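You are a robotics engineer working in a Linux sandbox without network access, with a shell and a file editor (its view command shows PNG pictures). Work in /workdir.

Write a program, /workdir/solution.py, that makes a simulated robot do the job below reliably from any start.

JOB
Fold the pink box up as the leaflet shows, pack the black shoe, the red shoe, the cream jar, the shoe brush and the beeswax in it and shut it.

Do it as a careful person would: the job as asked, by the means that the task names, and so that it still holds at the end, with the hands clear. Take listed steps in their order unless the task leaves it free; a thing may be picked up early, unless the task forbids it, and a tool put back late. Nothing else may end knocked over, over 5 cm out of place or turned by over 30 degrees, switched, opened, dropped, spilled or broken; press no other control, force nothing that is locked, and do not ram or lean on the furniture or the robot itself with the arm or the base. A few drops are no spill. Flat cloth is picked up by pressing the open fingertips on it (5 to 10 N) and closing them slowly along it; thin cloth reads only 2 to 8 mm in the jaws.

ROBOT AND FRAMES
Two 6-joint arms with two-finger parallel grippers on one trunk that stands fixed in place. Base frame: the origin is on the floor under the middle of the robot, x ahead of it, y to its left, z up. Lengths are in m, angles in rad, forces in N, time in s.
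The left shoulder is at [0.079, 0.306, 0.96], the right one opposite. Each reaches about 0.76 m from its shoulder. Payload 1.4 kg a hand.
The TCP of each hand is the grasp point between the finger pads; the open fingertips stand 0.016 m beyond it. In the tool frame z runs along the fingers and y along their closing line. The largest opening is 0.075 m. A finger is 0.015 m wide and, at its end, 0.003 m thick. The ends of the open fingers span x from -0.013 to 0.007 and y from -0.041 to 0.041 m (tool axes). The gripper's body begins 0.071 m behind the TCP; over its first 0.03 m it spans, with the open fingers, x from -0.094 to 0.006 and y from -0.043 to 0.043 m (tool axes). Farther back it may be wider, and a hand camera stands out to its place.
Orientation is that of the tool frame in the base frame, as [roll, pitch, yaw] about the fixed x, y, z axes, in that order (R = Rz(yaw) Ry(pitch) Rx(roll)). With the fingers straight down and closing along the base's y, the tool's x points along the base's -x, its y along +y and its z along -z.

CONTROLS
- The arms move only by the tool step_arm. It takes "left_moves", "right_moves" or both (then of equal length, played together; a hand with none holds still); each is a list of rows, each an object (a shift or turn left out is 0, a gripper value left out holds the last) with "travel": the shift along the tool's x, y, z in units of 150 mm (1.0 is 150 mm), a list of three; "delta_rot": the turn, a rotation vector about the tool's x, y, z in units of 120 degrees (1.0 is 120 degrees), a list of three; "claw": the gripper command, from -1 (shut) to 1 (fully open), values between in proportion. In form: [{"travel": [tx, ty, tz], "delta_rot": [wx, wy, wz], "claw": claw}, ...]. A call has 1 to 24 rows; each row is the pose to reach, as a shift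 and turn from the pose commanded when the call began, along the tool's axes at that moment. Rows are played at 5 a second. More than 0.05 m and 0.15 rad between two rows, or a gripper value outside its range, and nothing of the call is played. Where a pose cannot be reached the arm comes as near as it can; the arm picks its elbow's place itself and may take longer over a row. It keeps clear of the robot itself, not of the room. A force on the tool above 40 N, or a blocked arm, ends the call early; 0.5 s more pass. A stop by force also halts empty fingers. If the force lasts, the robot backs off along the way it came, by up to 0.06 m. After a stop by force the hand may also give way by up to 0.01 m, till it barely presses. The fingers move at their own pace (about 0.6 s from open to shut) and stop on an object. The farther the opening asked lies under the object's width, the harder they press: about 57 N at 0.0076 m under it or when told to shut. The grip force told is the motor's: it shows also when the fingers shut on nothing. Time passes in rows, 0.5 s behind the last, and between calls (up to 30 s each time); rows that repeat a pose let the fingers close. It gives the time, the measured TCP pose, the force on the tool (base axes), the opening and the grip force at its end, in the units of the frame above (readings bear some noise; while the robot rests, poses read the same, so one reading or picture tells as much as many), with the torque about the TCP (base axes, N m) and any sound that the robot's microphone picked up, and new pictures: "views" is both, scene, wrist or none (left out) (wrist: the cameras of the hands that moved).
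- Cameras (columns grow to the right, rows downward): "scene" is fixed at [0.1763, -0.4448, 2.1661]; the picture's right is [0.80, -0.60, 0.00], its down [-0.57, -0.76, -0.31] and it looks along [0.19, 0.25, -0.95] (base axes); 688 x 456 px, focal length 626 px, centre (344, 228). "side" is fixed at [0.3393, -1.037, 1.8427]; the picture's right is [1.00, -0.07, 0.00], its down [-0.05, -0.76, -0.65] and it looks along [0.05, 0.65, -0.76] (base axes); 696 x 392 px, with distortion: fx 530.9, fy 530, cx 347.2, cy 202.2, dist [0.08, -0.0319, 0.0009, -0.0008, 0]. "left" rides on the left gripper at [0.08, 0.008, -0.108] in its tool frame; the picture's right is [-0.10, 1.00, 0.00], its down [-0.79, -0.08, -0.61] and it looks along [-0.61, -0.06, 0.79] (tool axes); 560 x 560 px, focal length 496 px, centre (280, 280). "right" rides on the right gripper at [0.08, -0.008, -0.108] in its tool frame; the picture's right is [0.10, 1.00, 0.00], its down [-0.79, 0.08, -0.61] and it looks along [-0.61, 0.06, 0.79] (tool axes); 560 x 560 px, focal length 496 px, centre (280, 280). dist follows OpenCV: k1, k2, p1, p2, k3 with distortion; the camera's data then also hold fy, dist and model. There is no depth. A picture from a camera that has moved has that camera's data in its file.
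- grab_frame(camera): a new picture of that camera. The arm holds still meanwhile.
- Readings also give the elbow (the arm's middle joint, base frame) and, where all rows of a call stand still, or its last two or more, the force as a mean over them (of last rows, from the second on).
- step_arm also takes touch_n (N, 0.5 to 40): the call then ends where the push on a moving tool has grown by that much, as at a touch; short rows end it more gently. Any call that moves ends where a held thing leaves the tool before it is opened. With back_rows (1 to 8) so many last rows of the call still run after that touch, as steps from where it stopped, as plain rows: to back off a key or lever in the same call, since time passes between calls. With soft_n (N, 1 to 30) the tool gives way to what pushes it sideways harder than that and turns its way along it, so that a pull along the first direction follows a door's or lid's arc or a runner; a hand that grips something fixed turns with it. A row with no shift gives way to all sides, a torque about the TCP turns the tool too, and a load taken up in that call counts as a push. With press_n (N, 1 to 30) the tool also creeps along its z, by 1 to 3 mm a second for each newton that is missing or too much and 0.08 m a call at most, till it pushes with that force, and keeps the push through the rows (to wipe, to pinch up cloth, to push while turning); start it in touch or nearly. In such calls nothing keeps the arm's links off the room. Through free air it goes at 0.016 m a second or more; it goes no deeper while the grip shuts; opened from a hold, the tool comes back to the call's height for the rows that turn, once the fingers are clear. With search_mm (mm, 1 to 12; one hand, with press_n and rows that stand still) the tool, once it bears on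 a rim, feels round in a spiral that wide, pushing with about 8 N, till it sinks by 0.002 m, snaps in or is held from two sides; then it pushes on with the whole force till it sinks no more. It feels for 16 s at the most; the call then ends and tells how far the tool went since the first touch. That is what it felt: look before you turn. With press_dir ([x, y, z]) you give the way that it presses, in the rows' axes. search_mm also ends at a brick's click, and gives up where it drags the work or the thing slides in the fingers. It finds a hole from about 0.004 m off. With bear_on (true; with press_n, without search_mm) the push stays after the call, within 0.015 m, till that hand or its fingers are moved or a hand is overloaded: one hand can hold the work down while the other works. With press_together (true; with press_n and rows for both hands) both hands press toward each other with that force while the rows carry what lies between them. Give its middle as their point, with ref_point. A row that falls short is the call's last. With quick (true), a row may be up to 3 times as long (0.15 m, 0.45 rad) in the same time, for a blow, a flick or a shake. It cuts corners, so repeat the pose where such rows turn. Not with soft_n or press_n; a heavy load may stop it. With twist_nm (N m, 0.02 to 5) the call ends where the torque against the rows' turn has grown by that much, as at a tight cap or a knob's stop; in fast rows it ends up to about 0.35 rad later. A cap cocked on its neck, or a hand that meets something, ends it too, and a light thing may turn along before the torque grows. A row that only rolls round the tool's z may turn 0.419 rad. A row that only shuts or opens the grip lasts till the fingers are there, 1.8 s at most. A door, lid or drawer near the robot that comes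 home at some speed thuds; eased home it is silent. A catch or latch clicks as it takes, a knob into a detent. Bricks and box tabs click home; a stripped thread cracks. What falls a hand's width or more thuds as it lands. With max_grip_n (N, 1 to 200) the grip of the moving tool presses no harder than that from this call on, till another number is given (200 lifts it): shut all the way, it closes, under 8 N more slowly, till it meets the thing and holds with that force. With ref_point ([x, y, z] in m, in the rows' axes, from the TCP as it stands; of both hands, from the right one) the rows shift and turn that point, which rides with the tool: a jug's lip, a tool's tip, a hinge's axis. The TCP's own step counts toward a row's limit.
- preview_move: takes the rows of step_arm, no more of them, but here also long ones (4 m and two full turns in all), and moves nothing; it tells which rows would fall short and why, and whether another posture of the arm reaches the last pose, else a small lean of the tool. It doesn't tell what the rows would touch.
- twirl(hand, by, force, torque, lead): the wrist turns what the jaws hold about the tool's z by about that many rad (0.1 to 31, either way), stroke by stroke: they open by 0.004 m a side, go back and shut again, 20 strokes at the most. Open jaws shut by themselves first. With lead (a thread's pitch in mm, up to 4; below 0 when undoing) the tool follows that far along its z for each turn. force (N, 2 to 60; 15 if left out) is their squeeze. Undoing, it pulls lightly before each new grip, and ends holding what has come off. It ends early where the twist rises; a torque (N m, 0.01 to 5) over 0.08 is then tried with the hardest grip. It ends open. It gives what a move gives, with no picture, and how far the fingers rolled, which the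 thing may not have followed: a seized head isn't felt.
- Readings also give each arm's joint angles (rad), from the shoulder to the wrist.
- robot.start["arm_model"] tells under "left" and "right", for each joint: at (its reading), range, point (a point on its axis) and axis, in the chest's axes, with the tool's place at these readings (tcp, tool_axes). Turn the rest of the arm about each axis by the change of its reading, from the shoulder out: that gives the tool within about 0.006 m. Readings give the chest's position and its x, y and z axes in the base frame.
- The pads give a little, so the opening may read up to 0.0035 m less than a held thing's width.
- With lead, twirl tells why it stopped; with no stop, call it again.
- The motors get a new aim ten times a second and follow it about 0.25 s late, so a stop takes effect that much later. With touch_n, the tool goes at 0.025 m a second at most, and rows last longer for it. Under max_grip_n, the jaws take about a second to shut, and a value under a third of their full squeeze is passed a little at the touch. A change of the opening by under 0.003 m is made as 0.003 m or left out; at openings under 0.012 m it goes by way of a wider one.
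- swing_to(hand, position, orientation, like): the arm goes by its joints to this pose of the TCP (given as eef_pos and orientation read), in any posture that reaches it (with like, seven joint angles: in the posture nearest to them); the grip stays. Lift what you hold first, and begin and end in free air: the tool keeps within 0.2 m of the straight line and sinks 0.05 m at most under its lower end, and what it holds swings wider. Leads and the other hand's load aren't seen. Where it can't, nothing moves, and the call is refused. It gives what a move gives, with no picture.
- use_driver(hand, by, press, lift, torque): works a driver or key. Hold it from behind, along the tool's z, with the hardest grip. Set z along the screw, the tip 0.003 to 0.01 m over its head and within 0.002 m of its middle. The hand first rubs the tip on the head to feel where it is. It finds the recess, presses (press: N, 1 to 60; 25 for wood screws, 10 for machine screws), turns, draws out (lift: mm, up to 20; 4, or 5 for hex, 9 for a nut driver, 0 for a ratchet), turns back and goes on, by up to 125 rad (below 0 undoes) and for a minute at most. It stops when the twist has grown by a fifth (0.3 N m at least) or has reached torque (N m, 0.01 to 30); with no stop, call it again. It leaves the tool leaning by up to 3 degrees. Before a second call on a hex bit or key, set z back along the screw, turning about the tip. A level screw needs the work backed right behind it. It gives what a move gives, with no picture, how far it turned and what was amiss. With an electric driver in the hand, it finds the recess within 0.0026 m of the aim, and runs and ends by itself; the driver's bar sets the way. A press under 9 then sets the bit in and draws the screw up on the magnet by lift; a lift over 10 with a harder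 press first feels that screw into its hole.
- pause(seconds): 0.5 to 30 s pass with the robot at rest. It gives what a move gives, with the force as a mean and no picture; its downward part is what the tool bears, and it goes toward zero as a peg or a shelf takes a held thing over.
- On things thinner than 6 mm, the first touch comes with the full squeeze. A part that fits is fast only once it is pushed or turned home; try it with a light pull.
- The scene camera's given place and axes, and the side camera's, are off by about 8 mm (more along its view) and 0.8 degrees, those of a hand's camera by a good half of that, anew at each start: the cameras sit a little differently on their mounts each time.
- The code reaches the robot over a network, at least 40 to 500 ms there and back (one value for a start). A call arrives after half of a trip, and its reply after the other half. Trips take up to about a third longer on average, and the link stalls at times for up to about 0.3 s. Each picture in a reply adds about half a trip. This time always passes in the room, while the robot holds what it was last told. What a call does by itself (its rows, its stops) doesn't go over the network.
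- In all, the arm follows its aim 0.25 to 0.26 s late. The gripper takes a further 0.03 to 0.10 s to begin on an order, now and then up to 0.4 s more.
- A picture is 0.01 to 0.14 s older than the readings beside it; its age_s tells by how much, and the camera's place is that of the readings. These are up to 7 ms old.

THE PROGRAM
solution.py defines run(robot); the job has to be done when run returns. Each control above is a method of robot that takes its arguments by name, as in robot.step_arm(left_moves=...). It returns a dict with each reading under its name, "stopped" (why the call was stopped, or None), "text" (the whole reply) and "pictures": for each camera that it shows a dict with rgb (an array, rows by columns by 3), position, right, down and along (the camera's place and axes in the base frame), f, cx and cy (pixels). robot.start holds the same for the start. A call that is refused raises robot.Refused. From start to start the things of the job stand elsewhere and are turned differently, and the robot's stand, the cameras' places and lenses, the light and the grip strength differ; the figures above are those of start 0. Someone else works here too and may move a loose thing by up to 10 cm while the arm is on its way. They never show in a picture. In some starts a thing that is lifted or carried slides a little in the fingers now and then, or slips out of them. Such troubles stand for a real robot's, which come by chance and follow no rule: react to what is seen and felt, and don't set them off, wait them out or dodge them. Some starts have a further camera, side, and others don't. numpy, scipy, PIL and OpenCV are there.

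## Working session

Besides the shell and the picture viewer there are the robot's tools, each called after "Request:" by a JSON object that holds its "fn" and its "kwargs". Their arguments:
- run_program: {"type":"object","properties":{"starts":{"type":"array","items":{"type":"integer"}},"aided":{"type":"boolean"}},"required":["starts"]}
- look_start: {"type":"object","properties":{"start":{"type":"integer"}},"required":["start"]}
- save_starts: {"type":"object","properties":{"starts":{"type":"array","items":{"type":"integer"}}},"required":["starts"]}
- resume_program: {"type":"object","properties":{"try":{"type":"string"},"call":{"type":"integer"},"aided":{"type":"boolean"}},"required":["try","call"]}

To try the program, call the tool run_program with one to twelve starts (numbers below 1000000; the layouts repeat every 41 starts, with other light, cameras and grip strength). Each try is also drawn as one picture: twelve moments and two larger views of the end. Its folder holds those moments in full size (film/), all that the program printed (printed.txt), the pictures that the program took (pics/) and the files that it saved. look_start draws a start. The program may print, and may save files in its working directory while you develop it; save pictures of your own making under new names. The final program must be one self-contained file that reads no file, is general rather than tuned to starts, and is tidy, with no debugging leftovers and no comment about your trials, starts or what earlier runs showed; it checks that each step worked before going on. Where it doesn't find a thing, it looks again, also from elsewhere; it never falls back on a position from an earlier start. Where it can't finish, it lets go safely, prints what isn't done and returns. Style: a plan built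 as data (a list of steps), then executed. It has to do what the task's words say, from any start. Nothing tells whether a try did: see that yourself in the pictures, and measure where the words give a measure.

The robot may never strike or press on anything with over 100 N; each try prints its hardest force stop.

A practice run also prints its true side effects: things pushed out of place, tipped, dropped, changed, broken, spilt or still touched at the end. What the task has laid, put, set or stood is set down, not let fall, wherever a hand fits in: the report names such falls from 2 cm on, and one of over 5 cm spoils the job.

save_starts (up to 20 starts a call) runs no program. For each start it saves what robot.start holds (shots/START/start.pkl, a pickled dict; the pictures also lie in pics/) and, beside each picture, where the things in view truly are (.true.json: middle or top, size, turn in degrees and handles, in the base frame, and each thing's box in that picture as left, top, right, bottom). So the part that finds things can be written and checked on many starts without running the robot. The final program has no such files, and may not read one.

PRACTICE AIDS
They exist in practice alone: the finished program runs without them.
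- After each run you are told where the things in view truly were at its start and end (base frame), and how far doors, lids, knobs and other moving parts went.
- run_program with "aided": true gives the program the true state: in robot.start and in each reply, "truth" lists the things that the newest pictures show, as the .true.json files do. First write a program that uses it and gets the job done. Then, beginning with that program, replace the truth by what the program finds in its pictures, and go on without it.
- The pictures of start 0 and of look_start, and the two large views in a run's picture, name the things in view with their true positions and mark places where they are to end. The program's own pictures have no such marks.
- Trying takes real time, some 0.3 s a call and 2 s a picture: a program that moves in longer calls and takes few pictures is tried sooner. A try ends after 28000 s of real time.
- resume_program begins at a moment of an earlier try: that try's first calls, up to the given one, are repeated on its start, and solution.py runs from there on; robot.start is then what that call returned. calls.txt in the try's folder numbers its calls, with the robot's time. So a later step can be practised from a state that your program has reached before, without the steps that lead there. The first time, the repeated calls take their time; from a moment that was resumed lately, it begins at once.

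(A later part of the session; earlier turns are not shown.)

```bash
cd /workdir && cat > y5.py <<'E'
def run(robot):
    cell = begin(robot); DEV.strict = True; w = cell.world; name = 'right side'
    score, s, hold = arrange(*lift_side_options(cell, name)); arm = s.arm; hold.force = (0, 0, -18)
    take_places(cell, s, s.beside(60), hold); F = s.frame; checkpoint(cell, 'held'); print(hold.arm.hand)
    for R, pitch, lean in [(R, p, l) for R in (4.5,) for p in (-20, -5, 8) for l in (-8, 0, 8, 16)]+[(8, -20, -8), (8, -20, 0), (8, -5, 0)]:
        s.frame, s.pitch, s.lean = F, pitch, lean
        try:
            arm.move(s.beside(14), step=15)
            touch_table(s, s.beside(8), s.beside(0, (0, -2))); dz = s.frame[2,3]-F[2,3]
            arm.move(s.beside(0, (-3, -3), 0), s.beside(0, (-R, -3), 0), step=6); p0 = s.place()
            s.frame = shift(*s.miss()[:2]) @ s.frame
            arm.move(s.beside(0, (-R, -3), 0)); out = []; r0 = now(name)
            for a in np.arange(2, 22, 1.5):
                arm.move(s.along_arc(a, 0, 0, R), step=3); t = now(name)
                if s.push()[0] > -R/2: break
                out.append((t, s.place()[1]-41.1*sin(t), -s.push()[0]))
                if t > 12.5: break
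            print('R', R, 'pitch', pitch, 'lean', lean, 'dz %.1f' % dz, p0, 'rest %.1f' % r0, 'top %.1f R %.1f' % (out[-1][0], out[-1][2]) if out else 'none', 'h', np.array([o[1] for o in out]))
            arm.move(s.at(s.place()[0], 16, lean, 57), step=15)
        except Stuck as e: print(R, pitch, lean, e); arm.swing(s.beside(40))
E
./mk.sh y5.py runs/057_start18/ck_slid.pkl
```

```text
call 47
```

Request:
{"fn": "resume_program", "kwargs": {"try": "057_start18", "call": 47, "aided": true}}

```text
start 18: the program crashed; ended at 191 s after 76 calls; force stops 0; side effects: sample box is still touched; picture: runs/058_start18/film.png
truly, at the start (base frame, m): pink box middle [0.369, -0.078, 0.741], turned -2.0 degrees; black shoe middle [0.467, 0.286, 0.755], turned 96.0 degrees; pink box inside top [0.369, -0.077, 0.743], turned -2.0 degrees; red shoe middle [0.308, 0.339, 0.755], turned -48.0 degrees; cream jar middle [0.199, -0.373, 0.755], turned 26.0 degrees; shoe brush middle [0.521, -0.323, 0.753], turned -135.0 degrees; beeswax middle [0.433, -0.295, 0.751], turned -139.0 degrees; pink box inner wall middle [0.363, -0.215, 0.741], turned to 0.0 degrees (shut 90.0, open 0.0); pink box wall top middle [0.364, -0.192, 0.741], turned to -0.0 degrees (shut 90.0, open 0.0); pink box front wall middle [0.365, -0.168, 0.741], turned to -0.0 degrees (shut 90.0, open 0.0); pink box left front ear middle [0.223, -0.164, 0.741], turned to 0.0 degrees (shut 90.0, open 0.0); pink box left side middle [0.227, -0.072, 0.741], turned to 0.0 degrees (shut 90.0, open 0.0); pink box right front ear middle [0.507, -0.175, 0.741], turned to 0.0 degrees (shut 90.0, open 0.0); orange last forepart middle [0.326, -0.445, 0.767], turned -90.0 degrees; pink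 box right side middle [0.511, -0.084, 0.741], turned to 0.0 degrees (shut 90.0, open 0.0); pink box back wall middle [0.372, 0.011, 0.741], turned to -0.0 degrees (shut 90.0, open 0.0)
truly, at the end (base frame, m): pink box middle [0.401, -0.019, 0.741], turned 40.0 degrees; black shoe middle [0.467, 0.286, 0.755], turned 96.0 degrees; pink box inside top [0.4, -0.018, 0.743], turned 40.0 degrees; red shoe middle [0.308, 0.339, 0.755], turned -48.0 degrees; cream jar middle [0.199, -0.373, 0.755], turned 26.0 degrees; shoe brush middle [0.521, -0.323, 0.753], turned -135.0 degrees; beeswax middle [0.433, -0.295, 0.751], turned -139.0 degrees; pink box right side middle [0.509, 0.073, 0.742], turned to 0.1 degrees (shut 90.0, open 0.0); pink box left side middle [0.293, -0.111, 0.742], turned to 0.3 degrees (shut 90.0, open 0.0); pink box right back ear middle [0.451, 0.14, 0.742], turned to 0.1 degrees (shut 90.0, open 0.0); pink box right front ear middle [0.568, 0.003, 0.742], turned to -0.0 degrees (shut 90.0, open 0.0); pink box front wall middle [0.459, -0.088, 0.742], turned to 0.0 degrees (shut 90.0, open 0.0); pink box back wall middle [0.343, 0.049, 0.741], turned to 0.1 degrees (shut 90.0, open 0.0); pink box left back ear middle [0.235, -0.043, 0.742], turned to 0.5 degrees (shut 90.0, open 0.0); pink box left front ear middle [0.352, -0.181, 0.742], turned to 0.0 degrees (shut 90.0, open 0.0); pink box wall top middle [0.475, -0.106, 0.742], turned to -0.1 degrees (shut 90.0, open 0.0)
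truly, parts that move: pink box inner wall turns from 90 (shut) to 0 (open) degrees: 0 at the start, 0 to 0.2 on the way, 0.2 at the end; pink box wall top turns from 90 (shut) to 0 (open) degrees: -0 at the start, -0.1 to -0 on the way, -0.1 at the end; pink box front wall turns from 90 (shut) to 0 (open) degrees: -0 at the start, -0.1 to -0 on the way, 0 at the end; pink box left front ear turns from 90 (shut) to 0 (open) degrees: 0 at the start, 0 to 0 on the way, 0 at the end; pink box left side turns from 90 (shut) to 0 (open) degrees: 0 at the start, 0 to 0.3 on the way, 0.3 at the end; pink box right front ear turns from 90 (shut) to 0 (open) degrees: 0 at the start, -0.4 to 0.6 on the way, -0 at the end; pink box right side turns from 90 (shut) to 0 (open) degrees: 0 at the start, 0 to 8.4 on the way, 0.1 at the end; pink box back wall turns from 90 (shut) to 0 (open) degrees: -0 at the start, -0 to 0.1 on the way, 0.1 at the end
CHECKPOINT held call 52 t90
right
R 4.5 pitch -20 lean -8 dz 0.0 [43.4  7.9] rest 0.2 top 0.2 R 3.2 h [8.8 8.8 8.6]
R 4.5 pitch -20 lean 0 dz 2.4 [36.3 -2.6] rest 0.9 top -0.0 R 2.9 h [-1.4 -0.6]
R 4.5 pitch -20 lean 8 dz 0.1 [40.1 -1.3] rest 0.0 top 4.2 R 3.7 h [-0.5 -0.8 -0.7 -0.5 -0.7]
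R 4.5 pitch -20 lean 16 dz 0.9 [36.1 -1.8] rest 0.7 top 8.4 R 4.4 h [-1.3 -1.7 -1.7 -1.9 -1.6 -2. ]
R 4.5 pitch -5 lean -8 dz 0.0 [41.4  8.2] rest 0.1 none h []
4.5 -5 0 the left arm cannot reach its place
Traceback (most recent call last):
  File "solution.py", line 1218, in run
    arm.move(s.beside(14), step=15)
    ~~~~~~~~^^^^^^^^^^^^^^^^^^^^^^^
  File "solution.py", line 394, in move
    return self.cell.play({self: self.rows(poses, step, turn)}, **options)
                                 ~~~~~~~~~^^^^^^^^^^^^^^^^^^^
  File "solution.py", line 372, in rows
    raise Stuck(f"the {self.hand} arm cannot reach its place")
<run_path>.Stuck: the left arm cannot reach its place

During handling of the above exception, another exception occurred:

Traceback (most recent call last):
  File "solution.py", line 1230, in run
    except Stuck as e: print(R, pitch, lean, e); arm.swing(s.beside(40))
                                                 ~~~~~~~~~^^^^^^^^^^^^^^
  File "solution.py", line 352, in swing
    raise Stuck(f"the {self.hand} arm cannot reach its place")
<run_path>.Stuck: the left arm cannot reach its place
```

```bash
cd /workdir
python3 - <<'E'
s=open('src/g_fold.py').read()
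a=s.index('class SideStroke');b=s.index('def touch_table')
s=s[:a]+'''class SideStroke:
    """One pad lifts a flap from flat. A corner of its tip raises the edge a little by friction; then the other
    corner swings in below the edge and takes over."""

    WIDTH, YIELD, FIRM, LEAN, GAP = 41.1, 5.7, 7.0, 7.0, 60.0

    def __init__(self, arm, frame, sense, pitch):
        self.arm, self.frame, self.sense, self.pitch = arm, frame, sense, pitch
        self.spot = np.array([FINGER_END * np.sign(pitch), -sense * self.GAP / 2, TIP])

    def at(self, x, z, force=(0, 0), dipped=0.0, swung=0.0, lean=LEAN):
        """The leading corner at a point; the other one has dipped below it and swung in by the given shares."""
        way = np.sign(self.pitch)
        skew, pitch = self.sense * way * (20 * swung - 13), dipped * self.pitch - (1 - dipped) * 4 * way
        turn = ry(lean) @ rz(90 * self.sense + skew) @ DOWN @ ry(pitch)
        return Pose(self.frame @ shift(x, 0, z) @ turn @ shift(*-self.spot), self.GAP,
                    self.frame[:3, :3] @ (force[0], 0, force[1]), self.spot)

    place, push, miss = Finger.place, Finger.push, Finger.miss

    def beside(self, height, force=(0, 0), off=5.0):
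        return self.at(self.WIDTH + off, height - CARD / 2, force)

    def lifting(self, angle, dipped=1.0, swung=1.0):
        need = self.YIELD * min(angle / 18, 1)
        inward = min(np.interp(angle, (8, 14), (self.FIRM, 8.5)), max(need, 2.0) / max(sin(angle), 0.01))
        lift = (need - inward * sin(angle)) / max(cos(angle), 0.3)
        x, z = self.WIDTH * cos(angle) + CARD / 2 * sin(angle), self.WIDTH * sin(angle) - CARD / 2 * cos(angle)
        return self.at(x, z, (-inward, lift), dipped, swung)

    def outline(self):
        return [self.beside(60), self.lifting(0, 0, 0), self.lifting(8, 1, 0), self.lifting(20), self.lifting(50), self.lifting(80)]


def lift_side_options(cell, name):
    frame, outward = crease_frame(cell.world, name), np.sign(CREASE[name][0, 3])
    strokes = [SideStroke(arm, frame, sense, pitch) for arm in cell.arms.values() for sense in (1, -1) for pitch in (-18, 18)]
    return ([(stroke, stroke.outline(), 0) for stroke in strokes],
            holds(cell, [(-outward * x, 0) for x in (20, 45, 70)], (-35, -15, 0, 15, 35), (0, 0, -22)),
            raised(cell.world, name, name.replace("side", "front ear"), name.replace("side", "back ear")))


'''+s[b:]
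a=s.index('    frame = stroke.frame\n');b=s.index('class Clamp')
s=s[:a]+'''    meet_edge(stroke, stroke.FIRM)
    arm.move(*[stroke.lifting(angle, 0, 0) for angle in (3, 6)], step=3)
    show(6, stroke)
    for angle in (8, 10, 12):
        if stroke.place()[1] < 3.5 and stroke.push()[0] < -3:
            arm.move(stroke.lifting(angle, 0, 0), step=3)
            show(angle, stroke)
            last = angle
    arm.move(stroke.lifting(last, 1, 0), turn=2.5)
    show("dip", stroke)
    arm.move(stroke.lifting(last, 1, 1), turn=2.5)
    show("swung", stroke)
    arm.move(*[stroke.lifting(angle) for angle in range(14, 31, 4)], step=3)
    show(30, stroke)
    arm.move(*[stroke.lifting(angle) for angle in range(35, 81, 5)], step=3)
    show("up", stroke)
    arm.move(stroke.at(48, 40, dipped=1, swung=1), stroke.beside(60), step=10)
    show("rel", stroke)
    leave_places(cell, stroke, hold)
    cell.world.set_angle(name, 43, 10)


'''+s[b:]
s=s.replace('''    stroke.arm.move(stroke.beside(0, (-3, -2), 0), stroke.beside(0, (-force, -1), 0), step=6)''','''    stroke.arm.move(stroke.beside(0, (-3, -3), 0), stroke.beside(0, (-force, -2), 0), step=6)''').replace("stroke.arm.move(stroke.beside(0, (-force, -1), 0), step=6)\n    show(\"anch\"","stroke.arm.move(stroke.beside(0, (-force, -2), 0), step=6)\n    show(\"anch\"")
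open('src/g_fold.py','w').write(s)
s=open('dev.py').read()
s=s.replace("isinstance(f, Finger)","hasattr(f, 'place')")
open('dev.py','w').write(s)
E
OMP_NUM_THREADS=1 python3 scan2.py
```

```text
31.792418003082275
(350, -75) 13 -9 -9  8 | 22 -9 -9 16 | 22 -9 21 13 | 22 13 21  8 | 22 16 22  8 |
(350, 0) -9 -9 -0 13 | 22  7 21 16 | 22 -9 21 18 | 22 -2 21 16 | 22 10 22 10 |
(350, 75) -9  0 16 16 | 17 12 21 18 | 22 18 21 18 | 22 16 21 18 | 22  8 21 16 |
(390, -75)  5 10 -9  8 | 10  3 -9 13 | 16 -1  0 13 | 18 11 21  8 | 21 16 22  8 |
(390, 0) 11 16 -9  8 | 22 16 -9 13 | 22 13 21 16 | 22  2 21 13 | 22  8 22  8 |
(390, 75) 13 16 -9 12 | 22 18 18 16 | 22 16 18 18 | 22 13 18 18 | 22  8 17 16 |
(430, -75) -9 10 -9  2 | -9  8 -9  8 |  4  2 -9  8 | 10  8  7  8 | 13 13 22  2 |
(430, 0) 11 13 -9  2 | 17 13 -9  9 | 21  8 -9 16 | 22  2 21 13 | 22  8 21  8 |
(430, 75) 11 14 -9  3 | 22 16 -9 13 | 22 16 13 16 | 19 11 13 16 | 22  2 12 13 |
```

```bash
cd /workdir && python3 - <<'E'
s=open('src/h_move.py').read()
a=s.index('class Press');b=s.index('def glide')
s=s[:a]+'''class Press:
    """Shut fingertips that press on a spot of a panel and take the blank along. The panel drags at its corners."""

    FORCE, DRAG = 9.0, 0.38

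    def __init__(self, arm, panel, spot, lean):
        self.arm, self.spot, self.lean = arm, spot, lean
        low, high = SLABS[panel].min(0), SLABS[panel].max(0)
        u, v = (spot - low[:2]) / (high - low)[:2]
        self.corners = [(x, y, 0) for x in (low[0], high[0]) for y in (low[1], high[1])]
        self.shares = np.outer((1 - u, u), (1 - v, v)).ravel()

    def at(self, box, height=0.0, force=(0, 0, 0)):
        point = apply(box, (*self.spot, CARD + height))
        end = np.array([-FINGER_END * np.sign(self.lean), 0, TIP])
        return Pose(shift(*point) @ upright(self.arm.hand, point, self.lean) @ shift(*-end), 0.0, force, end)

    def travel(self, start, goal):
        """How far the fingertips go, and how far the panel's corners do."""
        ways = np.linalg.norm(apply(goal - start, [(*self.spot, 0)] + self.corners), axis=1)
        return np.array([ways[0], ways[1:] @ self.shares])

    def along(self, boxes, drag=DRAG):
        ways = unit(np.gradient([apply(box, (*self.spot, 0)) for box in boxes], axis=0))
        return [self.at(box, 0, self.FORCE * (drag * way - (0, 0, 1))) for box, way in zip(boxes, ways)]


def drag_of(presses, start, goal):
    tips, corners = sum(press.travel(start, goal) for press in presses)
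    return Press.DRAG * corners / tips


PRESS_SPOTS = [(panel, (sign * x, y)) for sign, end in ((-1, "left "), (1, "right ")) for panel, x, y in (
    ("inner wall", 100, -140), ("inner wall", 55, -140), ("front wall", 105, -91), (end + "front ear", 142, -94),
    (end + "back ear", 142, 88), ("back wall", 105, 88), ("back wall", 55, 88), (end + "wing", 133, 175),
    ("lid", 95, 130), ("lid", 95, 215), ("lid", 30, 215), ("lid flap", 85, 252), ("lid flap", 30, 252))]


'''+s[b:]
a=s.index('    for spot in [(sign');b=s.index('        if min(apply(box')
s=s[:a]+'    for panel, spot in PRESS_SPOTS:\n'+s[b:]
s=s.replace("Press(arm, spot, lean) for","Press(arm, panel, spot, lean) for")
s=s.replace('''            apart = np.linalg.norm(np.subtract(left_press.spot, right_press.spot))
            score = min(left.room, right.room) + min(apart - 220, 0) / 8
''','''            apart = np.linalg.norm(np.subtract(left_press.spot, right_press.spot))
            cost = 150 * (drag_of((left_press, right_press), boxes[0], goal) - Press.DRAG) + max(250 - apart, 0) / 15
            score = min(left.room, right.room, 12) - cost
''').replace("between(left.balls, right.balls) - 10)","between(left.balls, right.balls) - 10 - cost)")
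s=s.replace('''    print("slide", score, [(p.spot, p.lean) for p in presses])
    start = world.box()
''','''    start = world.box()
    drag = min(drag_of(presses, start, goal), 0.55)
    print("slide", score, drag, [(p.spot, p.lean) for p in presses])
''').replace("press.along(boxes)[0]","press.along(boxes, drag)[0]").replace("press.along(boxes)[1:]","press.along(boxes, drag)[1:]")
open('src/h_move.py','w').write(s)
E
cat > y4.py <<'E'
def run(robot):
    cell = begin(robot); DEV.strict = True; w = cell.world
    print(slide(cell, shift(385, 5, TABLE) @ rz(62), 245), w.state[:3], truebox()); checkpoint(cell, 'slid')
    for n in ('left side', 'right side'):
        lift_side(cell, n); checkpoint(cell, 'lift_'+n[0]); assert now(n) > 25 or np.isnan(now(n)); bend_side(cell, n); scene(cell); checkpoint(cell, 'bend_'+n[0])
E
./mk.sh y4.py runs/057_start18/ck_slid.pkl
```

```text
call 47
```

Request:
{"fn": "resume_program", "kwargs": {"try": "057_start18", "call": 47, "aided": true}}

```text
start 18: the program ran to its end; ended at 274 s after 93 calls; force stops 0; side effects: none; picture: runs/059_start18/film.png
truly, at the start (base frame, m): pink box middle [0.369, -0.078, 0.741], turned -2.0 degrees; black shoe middle [0.467, 0.286, 0.755], turned 96.0 degrees; pink box inside top [0.369, -0.077, 0.743], turned -2.0 degrees; red shoe middle [0.308, 0.339, 0.755], turned -48.0 degrees; cream jar middle [0.199, -0.373, 0.755], turned 26.0 degrees; shoe brush middle [0.521, -0.323, 0.753], turned -135.0 degrees; beeswax middle [0.433, -0.295, 0.751], turned -139.0 degrees; pink box inner wall middle [0.363, -0.215, 0.741], turned to 0.0 degrees (shut 90.0, open 0.0); pink box wall top middle [0.364, -0.192, 0.741], turned to -0.0 degrees (shut 90.0,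 open 0.0); pink box front wall middle [0.365, -0.168, 0.741], turned to -0.0 degrees (shut 90.0, open 0.0); pink box left front ear middle [0.223, -0.164, 0.741], turned to 0.0 degrees (shut 90.0, open 0.0); pink box left side middle [0.227, -0.072, 0.741], turned to 0.0 degrees (shut 90.0, open 0.0); pink box right front ear middle [0.507, -0.175, 0.741], turned to 0.0 degrees (shut 90.0, open 0.0); orange last forepart middle [0.326, -0.445, 0.767], turned -90.0 degrees; pink box right side middle [0.511, -0.084, 0.741], turned to 0.0 degrees (shut 90.0, open 0.0); pink box back wall middle [0.372, 0.011, 0.741], turned to -0.0 degrees (shut 90.0, open 0.0)
truly, at the end (base frame, m): pink box middle [0.385, 0.003, 0.741], turned 60.0 degrees; black shoe middle [0.467, 0.286, 0.755], turned 96.0 degrees; pink box inside top [0.383, 0.004, 0.743], turned 60.0 degrees; red shoe middle [0.308, 0.339, 0.755], turned -48.0 degrees; cream jar middle [0.199, -0.373, 0.755], turned 26.0 degrees; shoe brush middle [0.521, -0.323, 0.753], turned -135.0 degrees; beeswax middle [0.433, -0.295, 0.751], turned -139.0 degrees; red last forepart middle [0.327, -0.53, 0.767], turned -90.0 degrees; green last forepart middle [0.326, -0.615, 0.767], turned -90.0 degrees; orange last forepart middle [0.326, -0.445, 0.767], turned -90.0 degrees; yellow last forepart middle [0.471, -0.53, 0.767], turned -90.0 degrees; blue last forepart middle [0.471, -0.615, 0.767], turned -90.0 degrees; pink box right lid wing middle [0.298, 0.206, 0.742], turned to 0.1 degrees (shut 90.0, open 0.0)
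truly, parts that move: pink box inner wall turns from 90 (shut) to 0 (open) degrees: 0 at the start, 0 to 0.2 on the way, 0.2 at the end; pink box wall top turns from 90 (shut) to 0 (open) degrees: -0 at the start, -0.1 to -0 on the way, -0.1 at the end; pink box front wall turns from 90 (shut) to 0 (open) degrees: -0 at the start, -0.1 to 0.1 on the way, 0.1 at the end; pink box left front ear turns from 90 (shut) to 0 (open) degrees: 0 at the start, 0 to 0 on the way, 0 at the end; pink box left side turns from 90 (shut) to 0 (open) degrees: 0 at the start, 0 to 5.6 on the way, 0.6 at the end; pink box right front ear turns from 90 (shut) to 0 (open) degrees: 0 at the start, 0 to 0.6 on the way, 0.6 at the end; pink box right side turns from 90 (shut) to 0 (open) degrees: 0 at the start, 0 to 6.7 on the way, 0 at the end; pink box back wall turns from 90 (shut) to 0 (open) degrees: -0 at the start, -0 to 0.1 on the way, 0 at the end
slide 11.528282792364505 0.38314478138423663 [((142, 88), 0), ((-142, -94), 0)]
[array([ 4.1, -3.2, -0. ]), array([-2. ,  2.4, -0.4])]
0.9253731343283582 [387.6   4.4  59.6] 384 3 z742 yaw60 t0
CHECKPOINT slid call 60 t105
== left side score 22 right {'sense': 1, 'pitch': 18} (array([20.,  0.]), [0.0, -0.0, -1.0])
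  down tip [47.1 -1.5] P [-0.  -0.1 -2.3] g60 BL1
  push tip [39.1 -0.9] P [-6.9 -0.1 -2.1] g61 BL1
  anch tip [41.1 -1.1] P [-7.1 -0.2 -2.1] g61 BL1
  6 tip [40.9  1.9] P [-6.9  0.   2. ] g61 SL3 BL1
  8 tip [41.   3.5] P [-6.9 -0.   2.3] g61 SL6 BL1
  dip tip [ 0.5 18.4] P [-1.1 -0.4 -0.9] g60 SL1 BL1
  swung tip [-5.8 13.7] P [-0.4 -0.1 -0.6] g60 SL1 BL1
  30 tip [-18.2  29.8] P [-0.2  0.1 -0.2] g60 SL1 BL1
  up tip [-28.   44.3] P [0.4 0.1 0.4] g60 SL1 BL1
  rel tip [45.7 57.8] P [0.1 0.  0.6] g60 SL1 BL1
CHECKPOINT lift_l call 82 t154
== left side score 13 left {'sense': 1, 'along': 0.0, 'pitch': -20, 'radius': 15} None
  astride tip [17.5 17.8] P [-0.2  0.1 -1.2] g40 SL1 BL1
  clamped tip [ 4.6 14.8] P [ 0.1  0.3 -0.3] g0 SL1 BL1
  over tip [-15.1   1.7] P [ 1.   0.9 -1.5] g0 SL1 BL1
  rel tip [21.  73.7] P [ 0.1  0.2 -0.1] g24 SL1 BL1
scene 0.70 [387.3   5.3  59.8] SL83 | 385 3 z741 yaw60 t0 
CHECKPOINT bend_l call 98 t187
== right side score 21 left {'sense': -1, 'pitch': -18} (array([-45.,   0.]), [0.21, -0.15, -0.97])
  down tip [44.2 -1.5] P [ 0.1 -0.1 -2. ] g60 SL1 FR1 BL1
  push tip [35.8 -0.8] P [-6.2 -0.3 -2.6] g61 SL1 FR1 BL1
  anch tip [40.7 -0.7] P [-6.5 -0.3 -2.6] g61 SL1 FR1 BL1
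  6 tip [40.8  1.8] P [-7.  -0.5  1.2] g61 SL1 SR3 FR1 BL1
  8 tip [40.6  3.6] P [-7.  -0.5  1.5] g61 SL1 SR6 FR1 BL1
  dip tip [40.9  4.8] P [-7.1 -0.7  0.9] g61 SL1 SR7 FR1 BL1
  swung tip [-0.6  7. ] P [-0.3 -0.6 -0.9] g60 SL1 FR1
  30 tip [-3.2 19.8] P [-1.6 -0.7 -0.1] g60 SL1 FR1
  up tip [ 0.5 32.6] P [-3.9 -1.   1.5] g59 SL1 FR1
  rel tip [45.1 60.6] P [ 0.2 -0.3 -0.9] g60 SL1 FR1
CHECKPOINT lift_r call 127 t245
== right side score 16 left {'sense': -1, 'along': 0.0, 'pitch': -10, 'radius': 15} None
  astride tip [16.4 13. ] P [-0.  -0.2 -0.5] g40 FR1
  clamped tip [ 4.9 13.2] P [-0.  -0.1  0.3] g0 FR1
  over tip [-13.5   2.5] P [-0.1  0.1 -1.5] g0 FR1
  rel tip [19.3 70.4] P [0.1 0.  1.2] g24 FR1
scene 0.44 [389.1   5.9  59.8] SL83 SR83 | 385 3 z741 yaw60 t0 
CHECKPOINT bend_r call 140 t273
```

```bash
cd /workdir && cat > y5.py <<'E'
def run(robot):
    cell = begin(robot); DEV.strict = True; w = cell.world; name = 'left side'
    score, s, hold = arrange(*lift_side_options(cell, name)); arm = s.arm; hold.force = (0, 0, -20); hold.frame = hold.frame @ shift(x=45)
    take_places(cell, s, s.beside(60), hold); F = s.frame; checkpoint(cell, 'held'); sense = s.sense
    def P(x, z, f, pitch, lean, skew):
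        spot = np.array([-FINGER_END*np.sign(pitch), -sense*37, TIP])
        return Pose(s.frame @ shift(x, 0, z) @ ry(lean) @ rz(90*sense+skew) @ DOWN @ ry(pitch) @ shift(*-spot), 74, s.frame[:3,:3] @ (f[0], 0, f[1]), spot)
    T = [(R, p, l, 0) for p in (-20, -8, 0, 8, 20) for l in (4.5, 12) for R in (3.5, 7)]+[(7, p, 5, k) for p in (-10, 10) for k in (-13, 13)]
    for R, *o in T:
        s.frame = F
        try:
            arm.move(P(47, 12, (0,0), *o), step=15)
            touch_table(s, P(47, 6, (0,0), *o), P(47, -1.5, (0,-2), *o)); dz = s.frame[2,3]-F[2,3]
            arm.move(P(41, -1.5, (-3,-3), *o), P(41, -1.5, (-R,-2), *o), step=6); p0 = s.place()
            s.frame = shift(*s.miss()[:2]) @ s.frame
            arm.move(P(41, -1.5, (-R,-2), *o)); out = []; r0 = now(name)
            for a in np.arange(2, 22, 1.3):
                arm.move(P(41*cos(a), 41*sin(a)-1.5, (-R, .32*a-R*sin(a)), *o), step=3); t = now(name)
                if s.push()[0] > -R/2: break
                out.append((t, s.place()[1]-41.1*sin(t), -s.push()[0]))
                if t > 12.5: break
            print('R', R, 'pitch/lean/skew', o, 'dz %.1f' % dz, p0, 'rest %.1f' % r0, 'top %.1f mu %.2f h %.1f %.1f' % (out[-1][0], .32*out[-1][0]/out[-1][2], out[0][1], out[-1][1]) if out else 'none')
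            arm.move(P(s.place()[0], 16, (0,0), *o), step=15)
        except Stuck as e: print(R, o, e)
E
./mk.sh y5.py runs/059_start18/ck_slid.pkl
```

```text
call 60
```

Request:
{"fn": "resume_program", "kwargs": {"try": "059_start18", "call": 60, "aided": true}}

```text
start 18: the program ran to its end; ended at 650 s after 396 calls; force stops 0; side effects: sample box is still touched; picture: runs/060_start18/film.png
truly, at the start (base frame, m): pink box middle [0.369, -0.078, 0.741], turned -2.0 degrees; black shoe middle [0.467, 0.286, 0.755], turned 96.0 degrees; pink box inside top [0.369, -0.077, 0.743], turned -2.0 degrees; red shoe middle [0.308, 0.339, 0.755], turned -48.0 degrees; cream jar middle [0.199, -0.373, 0.755], turned 26.0 degrees; shoe brush middle [0.521, -0.323, 0.753], turned -135.0 degrees; beeswax middle [0.433, -0.295, 0.751], turned -139.0 degrees; pink box inner wall middle [0.363, -0.215, 0.741], turned to 0.0 degrees (shut 90.0, open 0.0); pink box wall top middle [0.364, -0.192, 0.741], turned to -0.0 degrees (shut 90.0, open 0.0); pink box front wall middle [0.365, -0.168, 0.741], turned to -0.0 degrees (shut 90.0, open 0.0); pink box left front ear middle [0.223, -0.164, 0.741], turned to 0.0 degrees (shut 90.0, open 0.0); pink box left side middle [0.227, -0.072, 0.741], turned to 0.0 degrees (shut 90.0, open 0.0); pink box right front ear middle [0.507, -0.175, 0.741], turned to 0.0 degrees (shut 90.0, open 0.0); orange last forepart middle [0.326, -0.445, 0.767], turned -90.0 degrees; pink box right side middle [0.511, -0.084, 0.741], turned to 0.0 degrees (shut 90.0, open 0.0); pink box back wall middle [0.372, 0.011, 0.741], turned to -0.0 degrees (shut 90.0, open 0.0)
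truly, at the end (base frame, m): pink box middle [0.39, 0.01, 0.741], turned 60.0 degrees; black shoe middle [0.467, 0.286, 0.755], turned 96.0 degrees; pink box inside top [0.388, 0.011, 0.743], turned 60.0 degrees; red shoe middle [0.308, 0.339, 0.755], turned -48.0 degrees; cream jar middle [0.199, -0.373, 0.755], turned 26.0 degrees; shoe brush middle [0.521, -0.323, 0.753], turned -135.0 degrees; beeswax middle [0.433, -0.295, 0.751], turned -139.0 degrees; pink box left side middle [0.319, -0.114, 0.742], turned to 0.4 degrees (shut 90.0, open 0.0); pink box right side middle [0.46, 0.133, 0.742], turned to 0.2 degrees (shut 90.0, open 0.0); pink box left back ear middle [0.242, -0.069, 0.742], turned to 0.3 degrees (shut 90.0, open 0.0); pink box left front ear middle [0.399, -0.159, 0.742], turned to 0.1 degrees (shut 90.0, open 0.0); pink box back wall middle [0.312, 0.054, 0.741], turned to 0.1 degrees (shut 90.0, open 0.0); pink box front wall middle [0.468, -0.035, 0.742], turned to 0.1 degrees (shut 90.0, open 0.0); pink box right back ear middle [0.383, 0.177, 0.742], turned to 0.2 degrees (shut 90.0, open 0.0); pink box right front ear middle [0.54, 0.088, 0.742], turned to 0.3 degrees (shut 90.0, open 0.0); pink box wall top middle [0.489, -0.047, 0.742], turned to -0.1 degrees (shut 90.0, open 0.0)
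truly, parts that move: pink box inner wall turns from 90 (shut) to 0 (open) degrees: 0 at the start, 0 to 0.2 on the way, 0.2 at the end; pink box wall top turns from 90 (shut) to 0 (open) degrees: -0 at the start, -0.1 to -0 on the way, -0.1 at the end; pink box front wall turns from 90 (shut) to 0 (open) degrees: -0 at the start, -0.1 to 0.1 on the way, 0.1 at the end; pink box left front ear turns from 90 (shut) to 0 (open) degrees: 0 at the start, 0 to 0.1 on the way, 0.1 at the end; pink box left side turns from 90 (shut) to 0 (open) degrees: 0 at the start, 0 to 14.2 on the way, 0.4 at the end; pink box right front ear turns from 90 (shut) to 0 (open) degrees: 0 at the start, 0 to 0.6 on the way, 0.3 at the end; pink box right side turns from 90 (shut) to 0 (open) degrees: 0 at the start, 0 to 0.2 on the way, 0.2 at the end; pink box back wall turns from 90 (shut) to 0 (open) degrees: -0 at the start, -0 to 0.1 on the way, 0.1 at the end
CHECKPOINT held call 67 t119
R 3.5 pitch/lean/skew [-20, 4.5, 0] dz 1.0 [39. -1.] rest -0.0 top 4.2 mu 0.40 h -0.8 1.4
R 7 pitch/lean/skew [-20, 4.5, 0] dz 0.8 [38.6 -1. ] rest 0.6 top 14.2 mu 0.64 h -1.2 -1.2
R 3.5 pitch/lean/skew [-20, 12, 0] dz 1.5 [38.1 -1. ] rest -0.0 top 4.3 mu 0.37 h -0.9 -0.6
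R 7 pitch/lean/skew [-20, 12, 0] dz 1.3 [38. -1.] rest 0.0 top 8.8 mu 0.38 h -1.0 -0.9
R 3.5 pitch/lean/skew [-8, 4.5, 0] dz 0.7 [36.8 -1. ] rest -0.0 top 6.2 mu 0.57 h -0.9 -0.9
R 7 pitch/lean/skew [-8, 4.5, 0] dz 0.7 [36.9 -0.9] rest 0.4 top 12.8 mu 0.60 h -0.9 -0.8
R 3.5 pitch/lean/skew [-8, 12, 0] dz 1.3 [36.2 -1. ] rest -0.0 top 4.1 mu 0.35 h -0.9 -0.5
R 7 pitch/lean/skew [-8, 12, 0] dz 1.2 [36.2 -0.2] rest 0.4 top 12.8 mu 0.57 h -1.2 -1.1
R 3.5 pitch/lean/skew [0, 4.5, 0] dz 0.6 [35.5 -0.8] rest -0.0 top 6.0 mu 0.55 h -0.8 -0.7
R 7 pitch/lean/skew [0, 4.5, 0] dz 0.4 [35.3 -0.7] rest 0.5 top 12.6 mu 0.56 h -1.0 -0.7
R 3.5 pitch/lean/skew [0, 12, 0] dz 0.9 [34.8 -1.1] rest 0.0 top 3.5 mu 0.30 h -0.8 -0.0
R 7 pitch/lean/skew [0, 12, 0] dz 1.0 [35.  -0.8] rest 0.0 top 8.0 mu 0.38 h -0.6 -0.6
R 3.5 pitch/lean/skew [8, 4.5, 0] dz 0.3 [34.  -0.9] rest 0.0 top 6.7 mu 0.61 h -1.0 -0.6
R 7 pitch/lean/skew [8, 4.5, 0] dz 0.5 [33.9 -0.6] rest 0.5 top 13.0 mu 0.59 h -1.1 -1.2
R 3.5 pitch/lean/skew [8, 12, 0] dz 1.0 [33.2 -0.4] rest 0.0 top 4.3 mu 0.36 h -0.8 -0.6
R 7 pitch/lean/skew [8, 12, 0] dz 1.0 [33.3 -1.1] rest 0.0 top 8.3 mu 0.39 h -0.8 -0.4
R 3.5 pitch/lean/skew [20, 4.5, 0] dz 0.4 [38.1 -1.5] rest 0.0 top 4.3 mu 0.51 h -1.0 -0.9
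R 7 pitch/lean/skew [20, 4.5, 0] dz 0.1 [32.4 -0.8] rest 0.8 top 14.0 mu 0.66 h -1.2 -1.1
R 3.5 pitch/lean/skew [20, 12, 0] dz 0.8 [31.9 -0.7] rest 0.0 top 4.1 mu 0.36 h -0.9 -0.9
R 7 pitch/lean/skew [20, 12, 0] dz 0.5 [32.  -0.5] rest 1.0 top 13.0 mu 0.61 h -1.1 -0.9
R 7 pitch/lean/skew [-10, 5, -13] dz 0.7 [31.9 -0.8] rest 0.0 top 13.6 mu 0.62 h -1.0 -0.7
R 7 pitch/lean/skew [-10, 5, 13] dz 0.5 [33.1 -0. ] rest -0.0 none
R 7 pitch/lean/skew [10, 5, -13] dz 0.4 [33.1 -0.4] rest -0.0 top 0.0 mu 0.00 h 3.6 3.6
R 7 pitch/lean/skew [10, 5, 13] dz 0.0 [31.3 -0.6] rest -0.0 top 13.5 mu 0.64 h -0.5 -0.1
```

```bash
cd /workdir
cat > y5.py <<'E'
def run(robot):
    cell = begin(robot); DEV.strict = True; w = cell.world; name = 'left side'
    score, s, hold = arrange(*lift_side_options(cell, name)); arm = s.arm
    F = s.frame; sense = s.sense
    def P(x, z, f, pitch, lean, gap):
        spot = np.array([-FINGER_END*np.sign(pitch), -sense*gap/2 if gap else sense*2.7, TIP])
        return Pose(s.frame @ shift(x, 0, z) @ ry(lean) @ rz(90*sense) @ DOWN @ ry(pitch) @ shift(*-spot), gap, s.frame[:3,:3] @ (f[0], 0, f[1]), spot)
    T = [(4.5, p, l, g) for p in (0, 15) for l, g in ((2.5, 74), (4, 74), (-6, 0), (-1, 0), (4, 0), (9, 0), (14, 0))]
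    for R, *o in T:
        s.frame = F
        try:
            arm.move(P(47, 12, (0,0), *o), step=15)
            touch_table(s, P(47, 6, (0,0), *o), P(47, -1.5, (0,-2), *o)); dz = s.frame[2,3]-F[2,3]
            arm.move(P(41, -1.5, (-3,-3), *o), P(41, -1.5, (-R,-2), *o), step=6); p0 = s.place()
            s.frame = shift(*s.miss()[:2]) @ s.frame
            arm.move(P(41, -1.5, (-R,-2), *o)); out = []; r0 = now(name)
            for a in np.arange(4, 22, 1.4):
                arm.move(P(41*cos(a), 41*sin(a)-1.5, (-R, .32*a-R*sin(a)), *o), step=3); t = now(name)
                if s.push()[0] > -R/2: break
                out.append((t, s.place()[1]-41.1*sin(t), -s.push()[0]))
                if t > 13: break
            print('R', R, 'pitch/lean/gap', o, 'dz %.1f' % dz, p0, 'rest %.1f' % r0, 'top %.1f mu %.2f h %.1f %.1f' % (out[-1][0], .32*out[-1][0]/out[-1][2], out[0][1], out[-1][1]) if out else 'none')
            arm.move(P(s.place()[0], 16, (0,0), *o), step=15)
        except Stuck as e: print(R, o, e)
E
./mk.sh y5.py runs/060_start18/ck_held.pkl
```

```text
call 67
```

Request:
{"fn": "resume_program", "kwargs": {"try": "060_start18", "call": 67, "aided": true}}

```text
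start 18: the program ran to its end; ended at 387 s after 196 calls; force stops 0; side effects: sample box is still touched; picture: runs/061_start18/film.png
truly, at the start (base frame, m): pink box middle [0.369, -0.078, 0.741], turned -2.0 degrees; black shoe middle [0.467, 0.286, 0.755], turned 96.0 degrees; pink box inside top [0.369, -0.077, 0.743], turned -2.0 degrees; red shoe middle [0.308, 0.339, 0.755], turned -48.0 degrees; cream jar middle [0.199, -0.373, 0.755], turned 26.0 degrees; shoe brush middle [0.521, -0.323, 0.753], turned -135.0 degrees; beeswax middle [0.433, -0.295, 0.751], turned -139.0 degrees; pink box inner wall middle [0.363, -0.215, 0.741], turned to 0.0 degrees (shut 90.0, open 0.0); pink box wall top middle [0.364, -0.192, 0.741], turned to -0.0 degrees (shut 90.0, open 0.0); pink box front wall middle [0.365, -0.168, 0.741], turned to -0.0 degrees (shut 90.0, open 0.0); pink box left front ear middle [0.223, -0.164, 0.741], turned to 0.0 degrees (shut 90.0, open 0.0); pink box left side middle [0.227, -0.072, 0.741], turned to 0.0 degrees (shut 90.0, open 0.0); pink box right front ear middle [0.507, -0.175, 0.741], turned to 0.0 degrees (shut 90.0, open 0.0); orange last forepart middle [0.326, -0.445, 0.767], turned -90.0 degrees; pink box right side middle [0.511, -0.084, 0.741], turned to 0.0 degrees (shut 90.0, open 0.0); pink box back wall middle [0.372, 0.011, 0.741], turned to -0.0 degrees (shut 90.0, open 0.0)
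truly, at the end (base frame, m): pink box middle [0.386, 0.005, 0.741], turned 60.0 degrees; black shoe middle [0.467, 0.286, 0.755], turned 96.0 degrees; pink box inside top [0.384, 0.006, 0.743], turned 60.0 degrees; red shoe middle [0.308, 0.339, 0.755], turned -48.0 degrees; cream jar middle [0.199, -0.373, 0.755], turned 26.0 degrees; shoe brush middle [0.521, -0.323, 0.753], turned -135.0 degrees; beeswax middle [0.433, -0.295, 0.751], turned -139.0 degrees; pink box left side middle [0.315, -0.118, 0.742], turned to 1.1 degrees (shut 90.0, open 0.0); pink box right side middle [0.457, 0.128, 0.742], turned to 0.1 degrees (shut 90.0, open 0.0); pink box left back ear middle [0.238, -0.073, 0.742], turned to 0.4 degrees (shut 90.0, open 0.0); pink box left front ear middle [0.394, -0.163, 0.742], turned to 0.0 degrees (shut 90.0, open 0.0); pink box back wall middle [0.308, 0.05, 0.741], turned to 0.1 degrees (shut 90.0, open 0.0); pink box front wall middle [0.464, -0.04, 0.742], turned to 0.1 degrees (shut 90.0, open 0.0); pink box right back ear middle [0.379, 0.173, 0.742], turned to 0.2 degrees (shut 90.0, open 0.0); pink box right front ear middle [0.536, 0.083, 0.742], turned to 0.5 degrees (shut 90.0, open 0.0); pink box wall top middle [0.484, -0.052, 0.742], turned to -0.1 degrees (shut 90.0, open 0.0)
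truly, parts that move: pink box inner wall turns from 90 (shut) to 0 (open) degrees: 0 at the start, 0 to 0.2 on the way, 0.2 at the end; pink box wall top turns from 90 (shut) to 0 (open) degrees: -0 at the start, -0.1 to -0 on the way, -0.1 at the end; pink box front wall turns from 90 (shut) to 0 (open) degrees: -0 at the start, -0 to 0.1 on the way, 0.1 at the end; pink box left front ear turns from 90 (shut) to 0 (open) degrees: 0 at the start, 0 to 0 on the way, 0 at the end; pink box left side turns from 90 (shut) to 0 (open) degrees: 0 at the start, 0 to 10.4 on the way, 1.1 at the end; pink box right front ear turns from 90 (shut) to 0 (open) degrees: 0 at the start, 0 to 0.6 on the way, 0.5 at the end; pink box right side turns from 90 (shut) to 0 (open) degrees: 0 at the start, 0 to 0.1 on the way, 0.1 at the end; pink box back wall turns from 90 (shut) to 0 (open) degrees: -0 at the start, -0 to 0.1 on the way, 0.1 at the end
R 4.5 pitch/lean/gap [0, 2.5, 74] dz 0.3 [39.  -1.1] rest 0.0 top 8.6 mu 0.62 h -0.7 -0.5
R 4.5 pitch/lean/gap [0, 4, 74] dz 0.4 [38.5 -1.1] rest 0.0 top 9.3 mu 0.63 h -0.8 -0.5
R 4.5 pitch/lean/gap [0, -6, 0] dz 0.1 [38.6 -1. ] rest 0.2 top 10.4 mu 0.73 h -1.1 -0.2
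R 4.5 pitch/lean/gap [0, -1, 0] dz 0.3 [38.2 -0.9] rest -0.0 top 10.2 mu 0.68 h -0.6 -0.4
R 4.5 pitch/lean/gap [0, 4, 0] dz 0.8 [37.6  0.6] rest -0.0 top 5.4 mu 0.35 h 0.3 0.5
R 4.5 pitch/lean/gap [0, 9, 0] dz 1.1 [37.6 -1. ] rest -0.0 top 0.5 mu 0.07 h -0.8 14.4
R 4.5 pitch/lean/gap [0, 14, 0] dz 1.6 [37.5 -0.8] rest 0.1 top 2.3 mu 0.17 h -0.8 -0.8
R 4.5 pitch/lean/gap [15, 2.5, 74] dz 0.1 [37.5 -1. ] rest 1.1 top 0.2 mu 0.02 h -1.4 6.2
R 4.5 pitch/lean/gap [15, 4, 74] dz -0.1 [37.5 -0.7] rest 0.1 top 8.4 mu 0.61 h -0.8 -0.7
R 4.5 pitch/lean/gap [15, -6, 0] dz -0.1 [37.2 -1.2] rest -0.0 top 6.7 mu 0.43 h -0.9 0.1
R 4.5 pitch/lean/gap [15, -1, 0] dz 0.2 [36.9 -1.3] rest 0.5 top 7.3 mu 0.52 h -1.2 -1.3
R 4.5 pitch/lean/gap [15, 4, 0] dz 0.4 [36.7 -0.6] rest 0.2 top 7.3 mu 0.53 h -0.9 -0.9
R 4.5 pitch/lean/gap [15, 9, 0] dz 1.0 [36.1 -0.7] rest 0.1 top 0.8 mu 0.10 h -0.8 5.1
R 4.5 pitch/lean/gap [15, 14, 0] dz 1.3 [36.1 -0.6] rest 0.0 top 2.0 mu 0.14 h -0.9 0.4
```

```bash
cd /workdir
python3 - <<'E'
s=open('src/g_fold.py').read()
a=s.index('class SideStroke');b=s.index('def touch_table')
s=s[:a]+'''class SideStroke(Finger):
    """The outer finger's pad lifts a side wall by its edge."""

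    WIDTH, YIELD, FIRM, LEAN, GAP = 41.1, 5.7, 11.0, 4.0, 74.0

    def beside(self, height, force=(0, 0), off=5.0):
        return self.at(self.WIDTH + off, height - CARD / 2, self.LEAN, self.GAP, force)

    def along_arc(self, angle, rest, overlap, most):
        """The pose with the wall at an angle, its edge so far up the pad, and the force that this takes."""
        need = self.YIELD * np.clip((angle - rest) / (18 + 0.4 * rest), 0, 1)
        inward = min(most, max(need, 2.0) / max(sin(angle), 0.01))
        lift = (need - inward * sin(angle)) / max(cos(angle), 0.3)
        x, z = self.WIDTH * cos(angle) + CARD / 2 * sin(angle), self.WIDTH * sin(angle) - CARD / 2 * cos(angle)
        return self.at(x, z - overlap, self.LEAN, self.GAP, (-inward, lift))

    def outline(self):
        return [self.beside(60), self.along_arc(0, 0, 0, self.FIRM), self.along_arc(24, 0, 0, self.FIRM),
                self.along_arc(50, 5, 3, 8), self.along_arc(80, 5, 3, 8)]


def lift_side_options(cell, name):
    frame, outward = crease_frame(cell.world, name), np.sign(CREASE[name][0, 3])
    strokes = [SideStroke(arm, frame, sense, pitch) for arm in cell.arms.values() for sense in (1, -1)
               for pitch in (-30, -20, -10, 0, 10, 20)]
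    return ([(stroke, stroke.outline(), abs(stroke.pitch) / 8) for stroke in strokes],
            holds(cell, [(-outward * x, 0) for x in (20, 45, 70)], (-35, -15, 0, 15, 35), (2 * outward, 0, -23)),
            raised(cell.world, name, name.replace("side", "front ear"), name.replace("side", "back ear")))


'''+s[b:]
a=s.index('    meet_edge(stroke, stroke.FIRM)\n');b=s.index('class Clamp')
s=s[:a]+'''    frame = stroke.frame
    meet_edge(stroke, stroke.FIRM)
    for angle in range(10, 39, 4):
        arm.move(stroke.along_arc(angle, 0, 0, stroke.FIRM), step=3)
        show(angle, stroke)
        if stroke.place()[1] > stroke.WIDTH * sin(23) - CARD / 2 or stroke.push()[0] > -6:
            break
    if stroke.push()[0] > -6:
        arm.move(stroke.at(-20, 25, stroke.LEAN, stroke.GAP))
    stroke.frame = frame
    arm.move(stroke.beside(12), step=12)
    meet_edge(stroke, 8)
    arm.move(*[stroke.along_arc(angle, 5, 3, 8) for angle in range(10, 81, 5)], step=3)
    show("up", stroke)
    stroke.frame = frame
    arm.move(stroke.beside(35), stroke.beside(60), step=10)
    show("rel", stroke)
    leave_places(cell, stroke, hold)
    cell.world.set_angle(name, 43, 10)


'''+s[b:]
open('src/g_fold.py','w').write(s)
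E
cat > y4.py <<'E'
def run(robot):
    cell = begin(robot); DEV.strict = True; w = cell.world
    for n in ('left side', 'right side'):
        lift_side(cell, n); checkpoint(cell, 'lift_'+n[0]); assert DEV.truth['pink box '+n]['now'] > 25; bend_side(cell, n); scene(cell); checkpoint(cell, 'bend_'+n[0])
    for n in ('left front ear', 'right front ear', 'left back ear', 'right back ear'): fold_ear(cell, n); scene(cell)
    checkpoint(cell, 'ears')
E
./mk.sh y4.py runs/059_start18/ck_slid.pkl
```

```text
call 60
```

Request:
{"fn": "resume_program", "kwargs": {"try": "059_start18", "call": 60, "aided": true}}

```text
start 18: the program crashed; ended at 106 s after 0 calls; force stops 0; side effects: none; picture: runs/062_start18/film.png
truly, at the start (base frame, m): pink box middle [0.369, -0.078, 0.741], turned -2.0 degrees; black shoe middle [0.467, 0.286, 0.755], turned 96.0 degrees; pink box inside top [0.369, -0.077, 0.743], turned -2.0 degrees; red shoe middle [0.308, 0.339, 0.755], turned -48.0 degrees; cream jar middle [0.199, -0.373, 0.755], turned 26.0 degrees; shoe brush middle [0.521, -0.323, 0.753], turned -135.0 degrees; beeswax middle [0.433, -0.295, 0.751], turned -139.0 degrees; pink box inner wall middle [0.363, -0.215, 0.741], turned to 0.0 degrees (shut 90.0, open 0.0); pink box wall top middle [0.364, -0.192, 0.741], turned to -0.0 degrees (shut 90.0, open 0.0); pink box front wall middle [0.365, -0.168, 0.741], turned to -0.0 degrees (shut 90.0, open 0.0); pink box left front ear middle [0.223, -0.164, 0.741], turned to 0.0 degrees (shut 90.0, open 0.0); pink box left side middle [0.227, -0.072, 0.741], turned to 0.0 degrees (shut 90.0, open 0.0); pink box right front ear middle [0.507, -0.175, 0.741], turned to 0.0 degrees (shut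 90.0, open 0.0); orange last forepart middle [0.326, -0.445, 0.767], turned -90.0 degrees; pink box right side middle [0.511, -0.084, 0.741], turned to 0.0 degrees (shut 90.0, open 0.0); pink box back wall middle [0.372, 0.011, 0.741], turned to -0.0 degrees (shut 90.0, open 0.0)
truly, at the end (base frame, m): pink box middle [0.384, 0.003, 0.742], turned 60.0 degrees; black shoe middle [0.467, 0.286, 0.755], turned 96.0 degrees; pink box inside top [0.383, 0.004, 0.743], turned 60.0 degrees; red shoe middle [0.308, 0.339, 0.755], turned -48.0 degrees; cream jar middle [0.199, -0.373, 0.755], turned 26.0 degrees; shoe brush middle [0.521, -0.323, 0.753], turned -135.0 degrees; beeswax middle [0.433, -0.295, 0.751], turned -139.0 degrees; red last forepart middle [0.327, -0.53, 0.767], turned -90.0 degrees; green last forepart middle [0.326, -0.615, 0.767], turned -90.0 degrees; orange last forepart middle [0.326, -0.445, 0.767], turned -90.0 degrees; yellow last forepart middle [0.471, -0.53, 0.767], turned -90.0 degrees; blue last forepart middle [0.471, -0.615, 0.767], turned -90.0 degrees; pink box right lid wing middle [0.298, 0.206, 0.742], turned to 0.1 degrees (shut 90.0, open 0.0)
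truly, parts that move: pink box inner wall turns from 90 (shut) to 0 (open) degrees: 0 at the start, 0 to 0 on the way, 0 at the end; pink box wall top turns from 90 (shut) to 0 (open) degrees: -0 at the start, -0 to -0 on the way, -0 at the end; pink box front wall turns from 90 (shut) to 0 (open) degrees: -0 at the start, -0 to -0 on the way, -0 at the end; pink box left front ear turns from 90 (shut) to 0 (open) degrees: 0 at the start, 0 to 0 on the way, 0 at the end; pink box left side turns from 90 (shut) to 0 (open) degrees: 0 at the start, 0 to 0 on the way, 0 at the end; pink box right front ear turns from 90 (shut) to 0 (open) degrees: 0 at the start, 0 to 0 on the way, 0 at the end; pink box right side turns from 90 (shut) to 0 (open) degrees: 0 at the start, 0 to 0 on the way, 0 at the end; pink box back wall turns from 90 (shut) to 0 (open) degrees: -0 at the start, -0 to -0 on the way, -0 at the end
Traceback (most recent call last):
  File "solution.py", line 1231, in run
    lift_side(cell, n); checkpoint(cell, 'lift_'+n[0]); assert DEV.truth['pink box '+n]['now'] > 25; bend_side(cell, n); scene(cell); checkpoint(cell, 'bend_'+n[0])
    ~~~~~~~~~^^^^^^^^^
  File "solution.py", line 954, in lift_side
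    note(name, score, stroke, hold)
    ~~~~^^^^^^^^^^^^^^^^^^^^^^^^^^^
  File "solution.py", line 1222, in note
    print('==', name, 'score %.0f' % score, way.arm.hand, {k: v for k, v in way.__dict__.items() if isinstance(v, (int, float))}, hold and (apply(inverse(DEV.cell.world.box()) @ hold.frame, (0,0,0))[:2], hold.turn[:3,2].round(2).tolist()))
                                                                                                                                                          ^^^^^^^^^^^^^^
AttributeError: 'NoneType' object has no attribute 'world'
```

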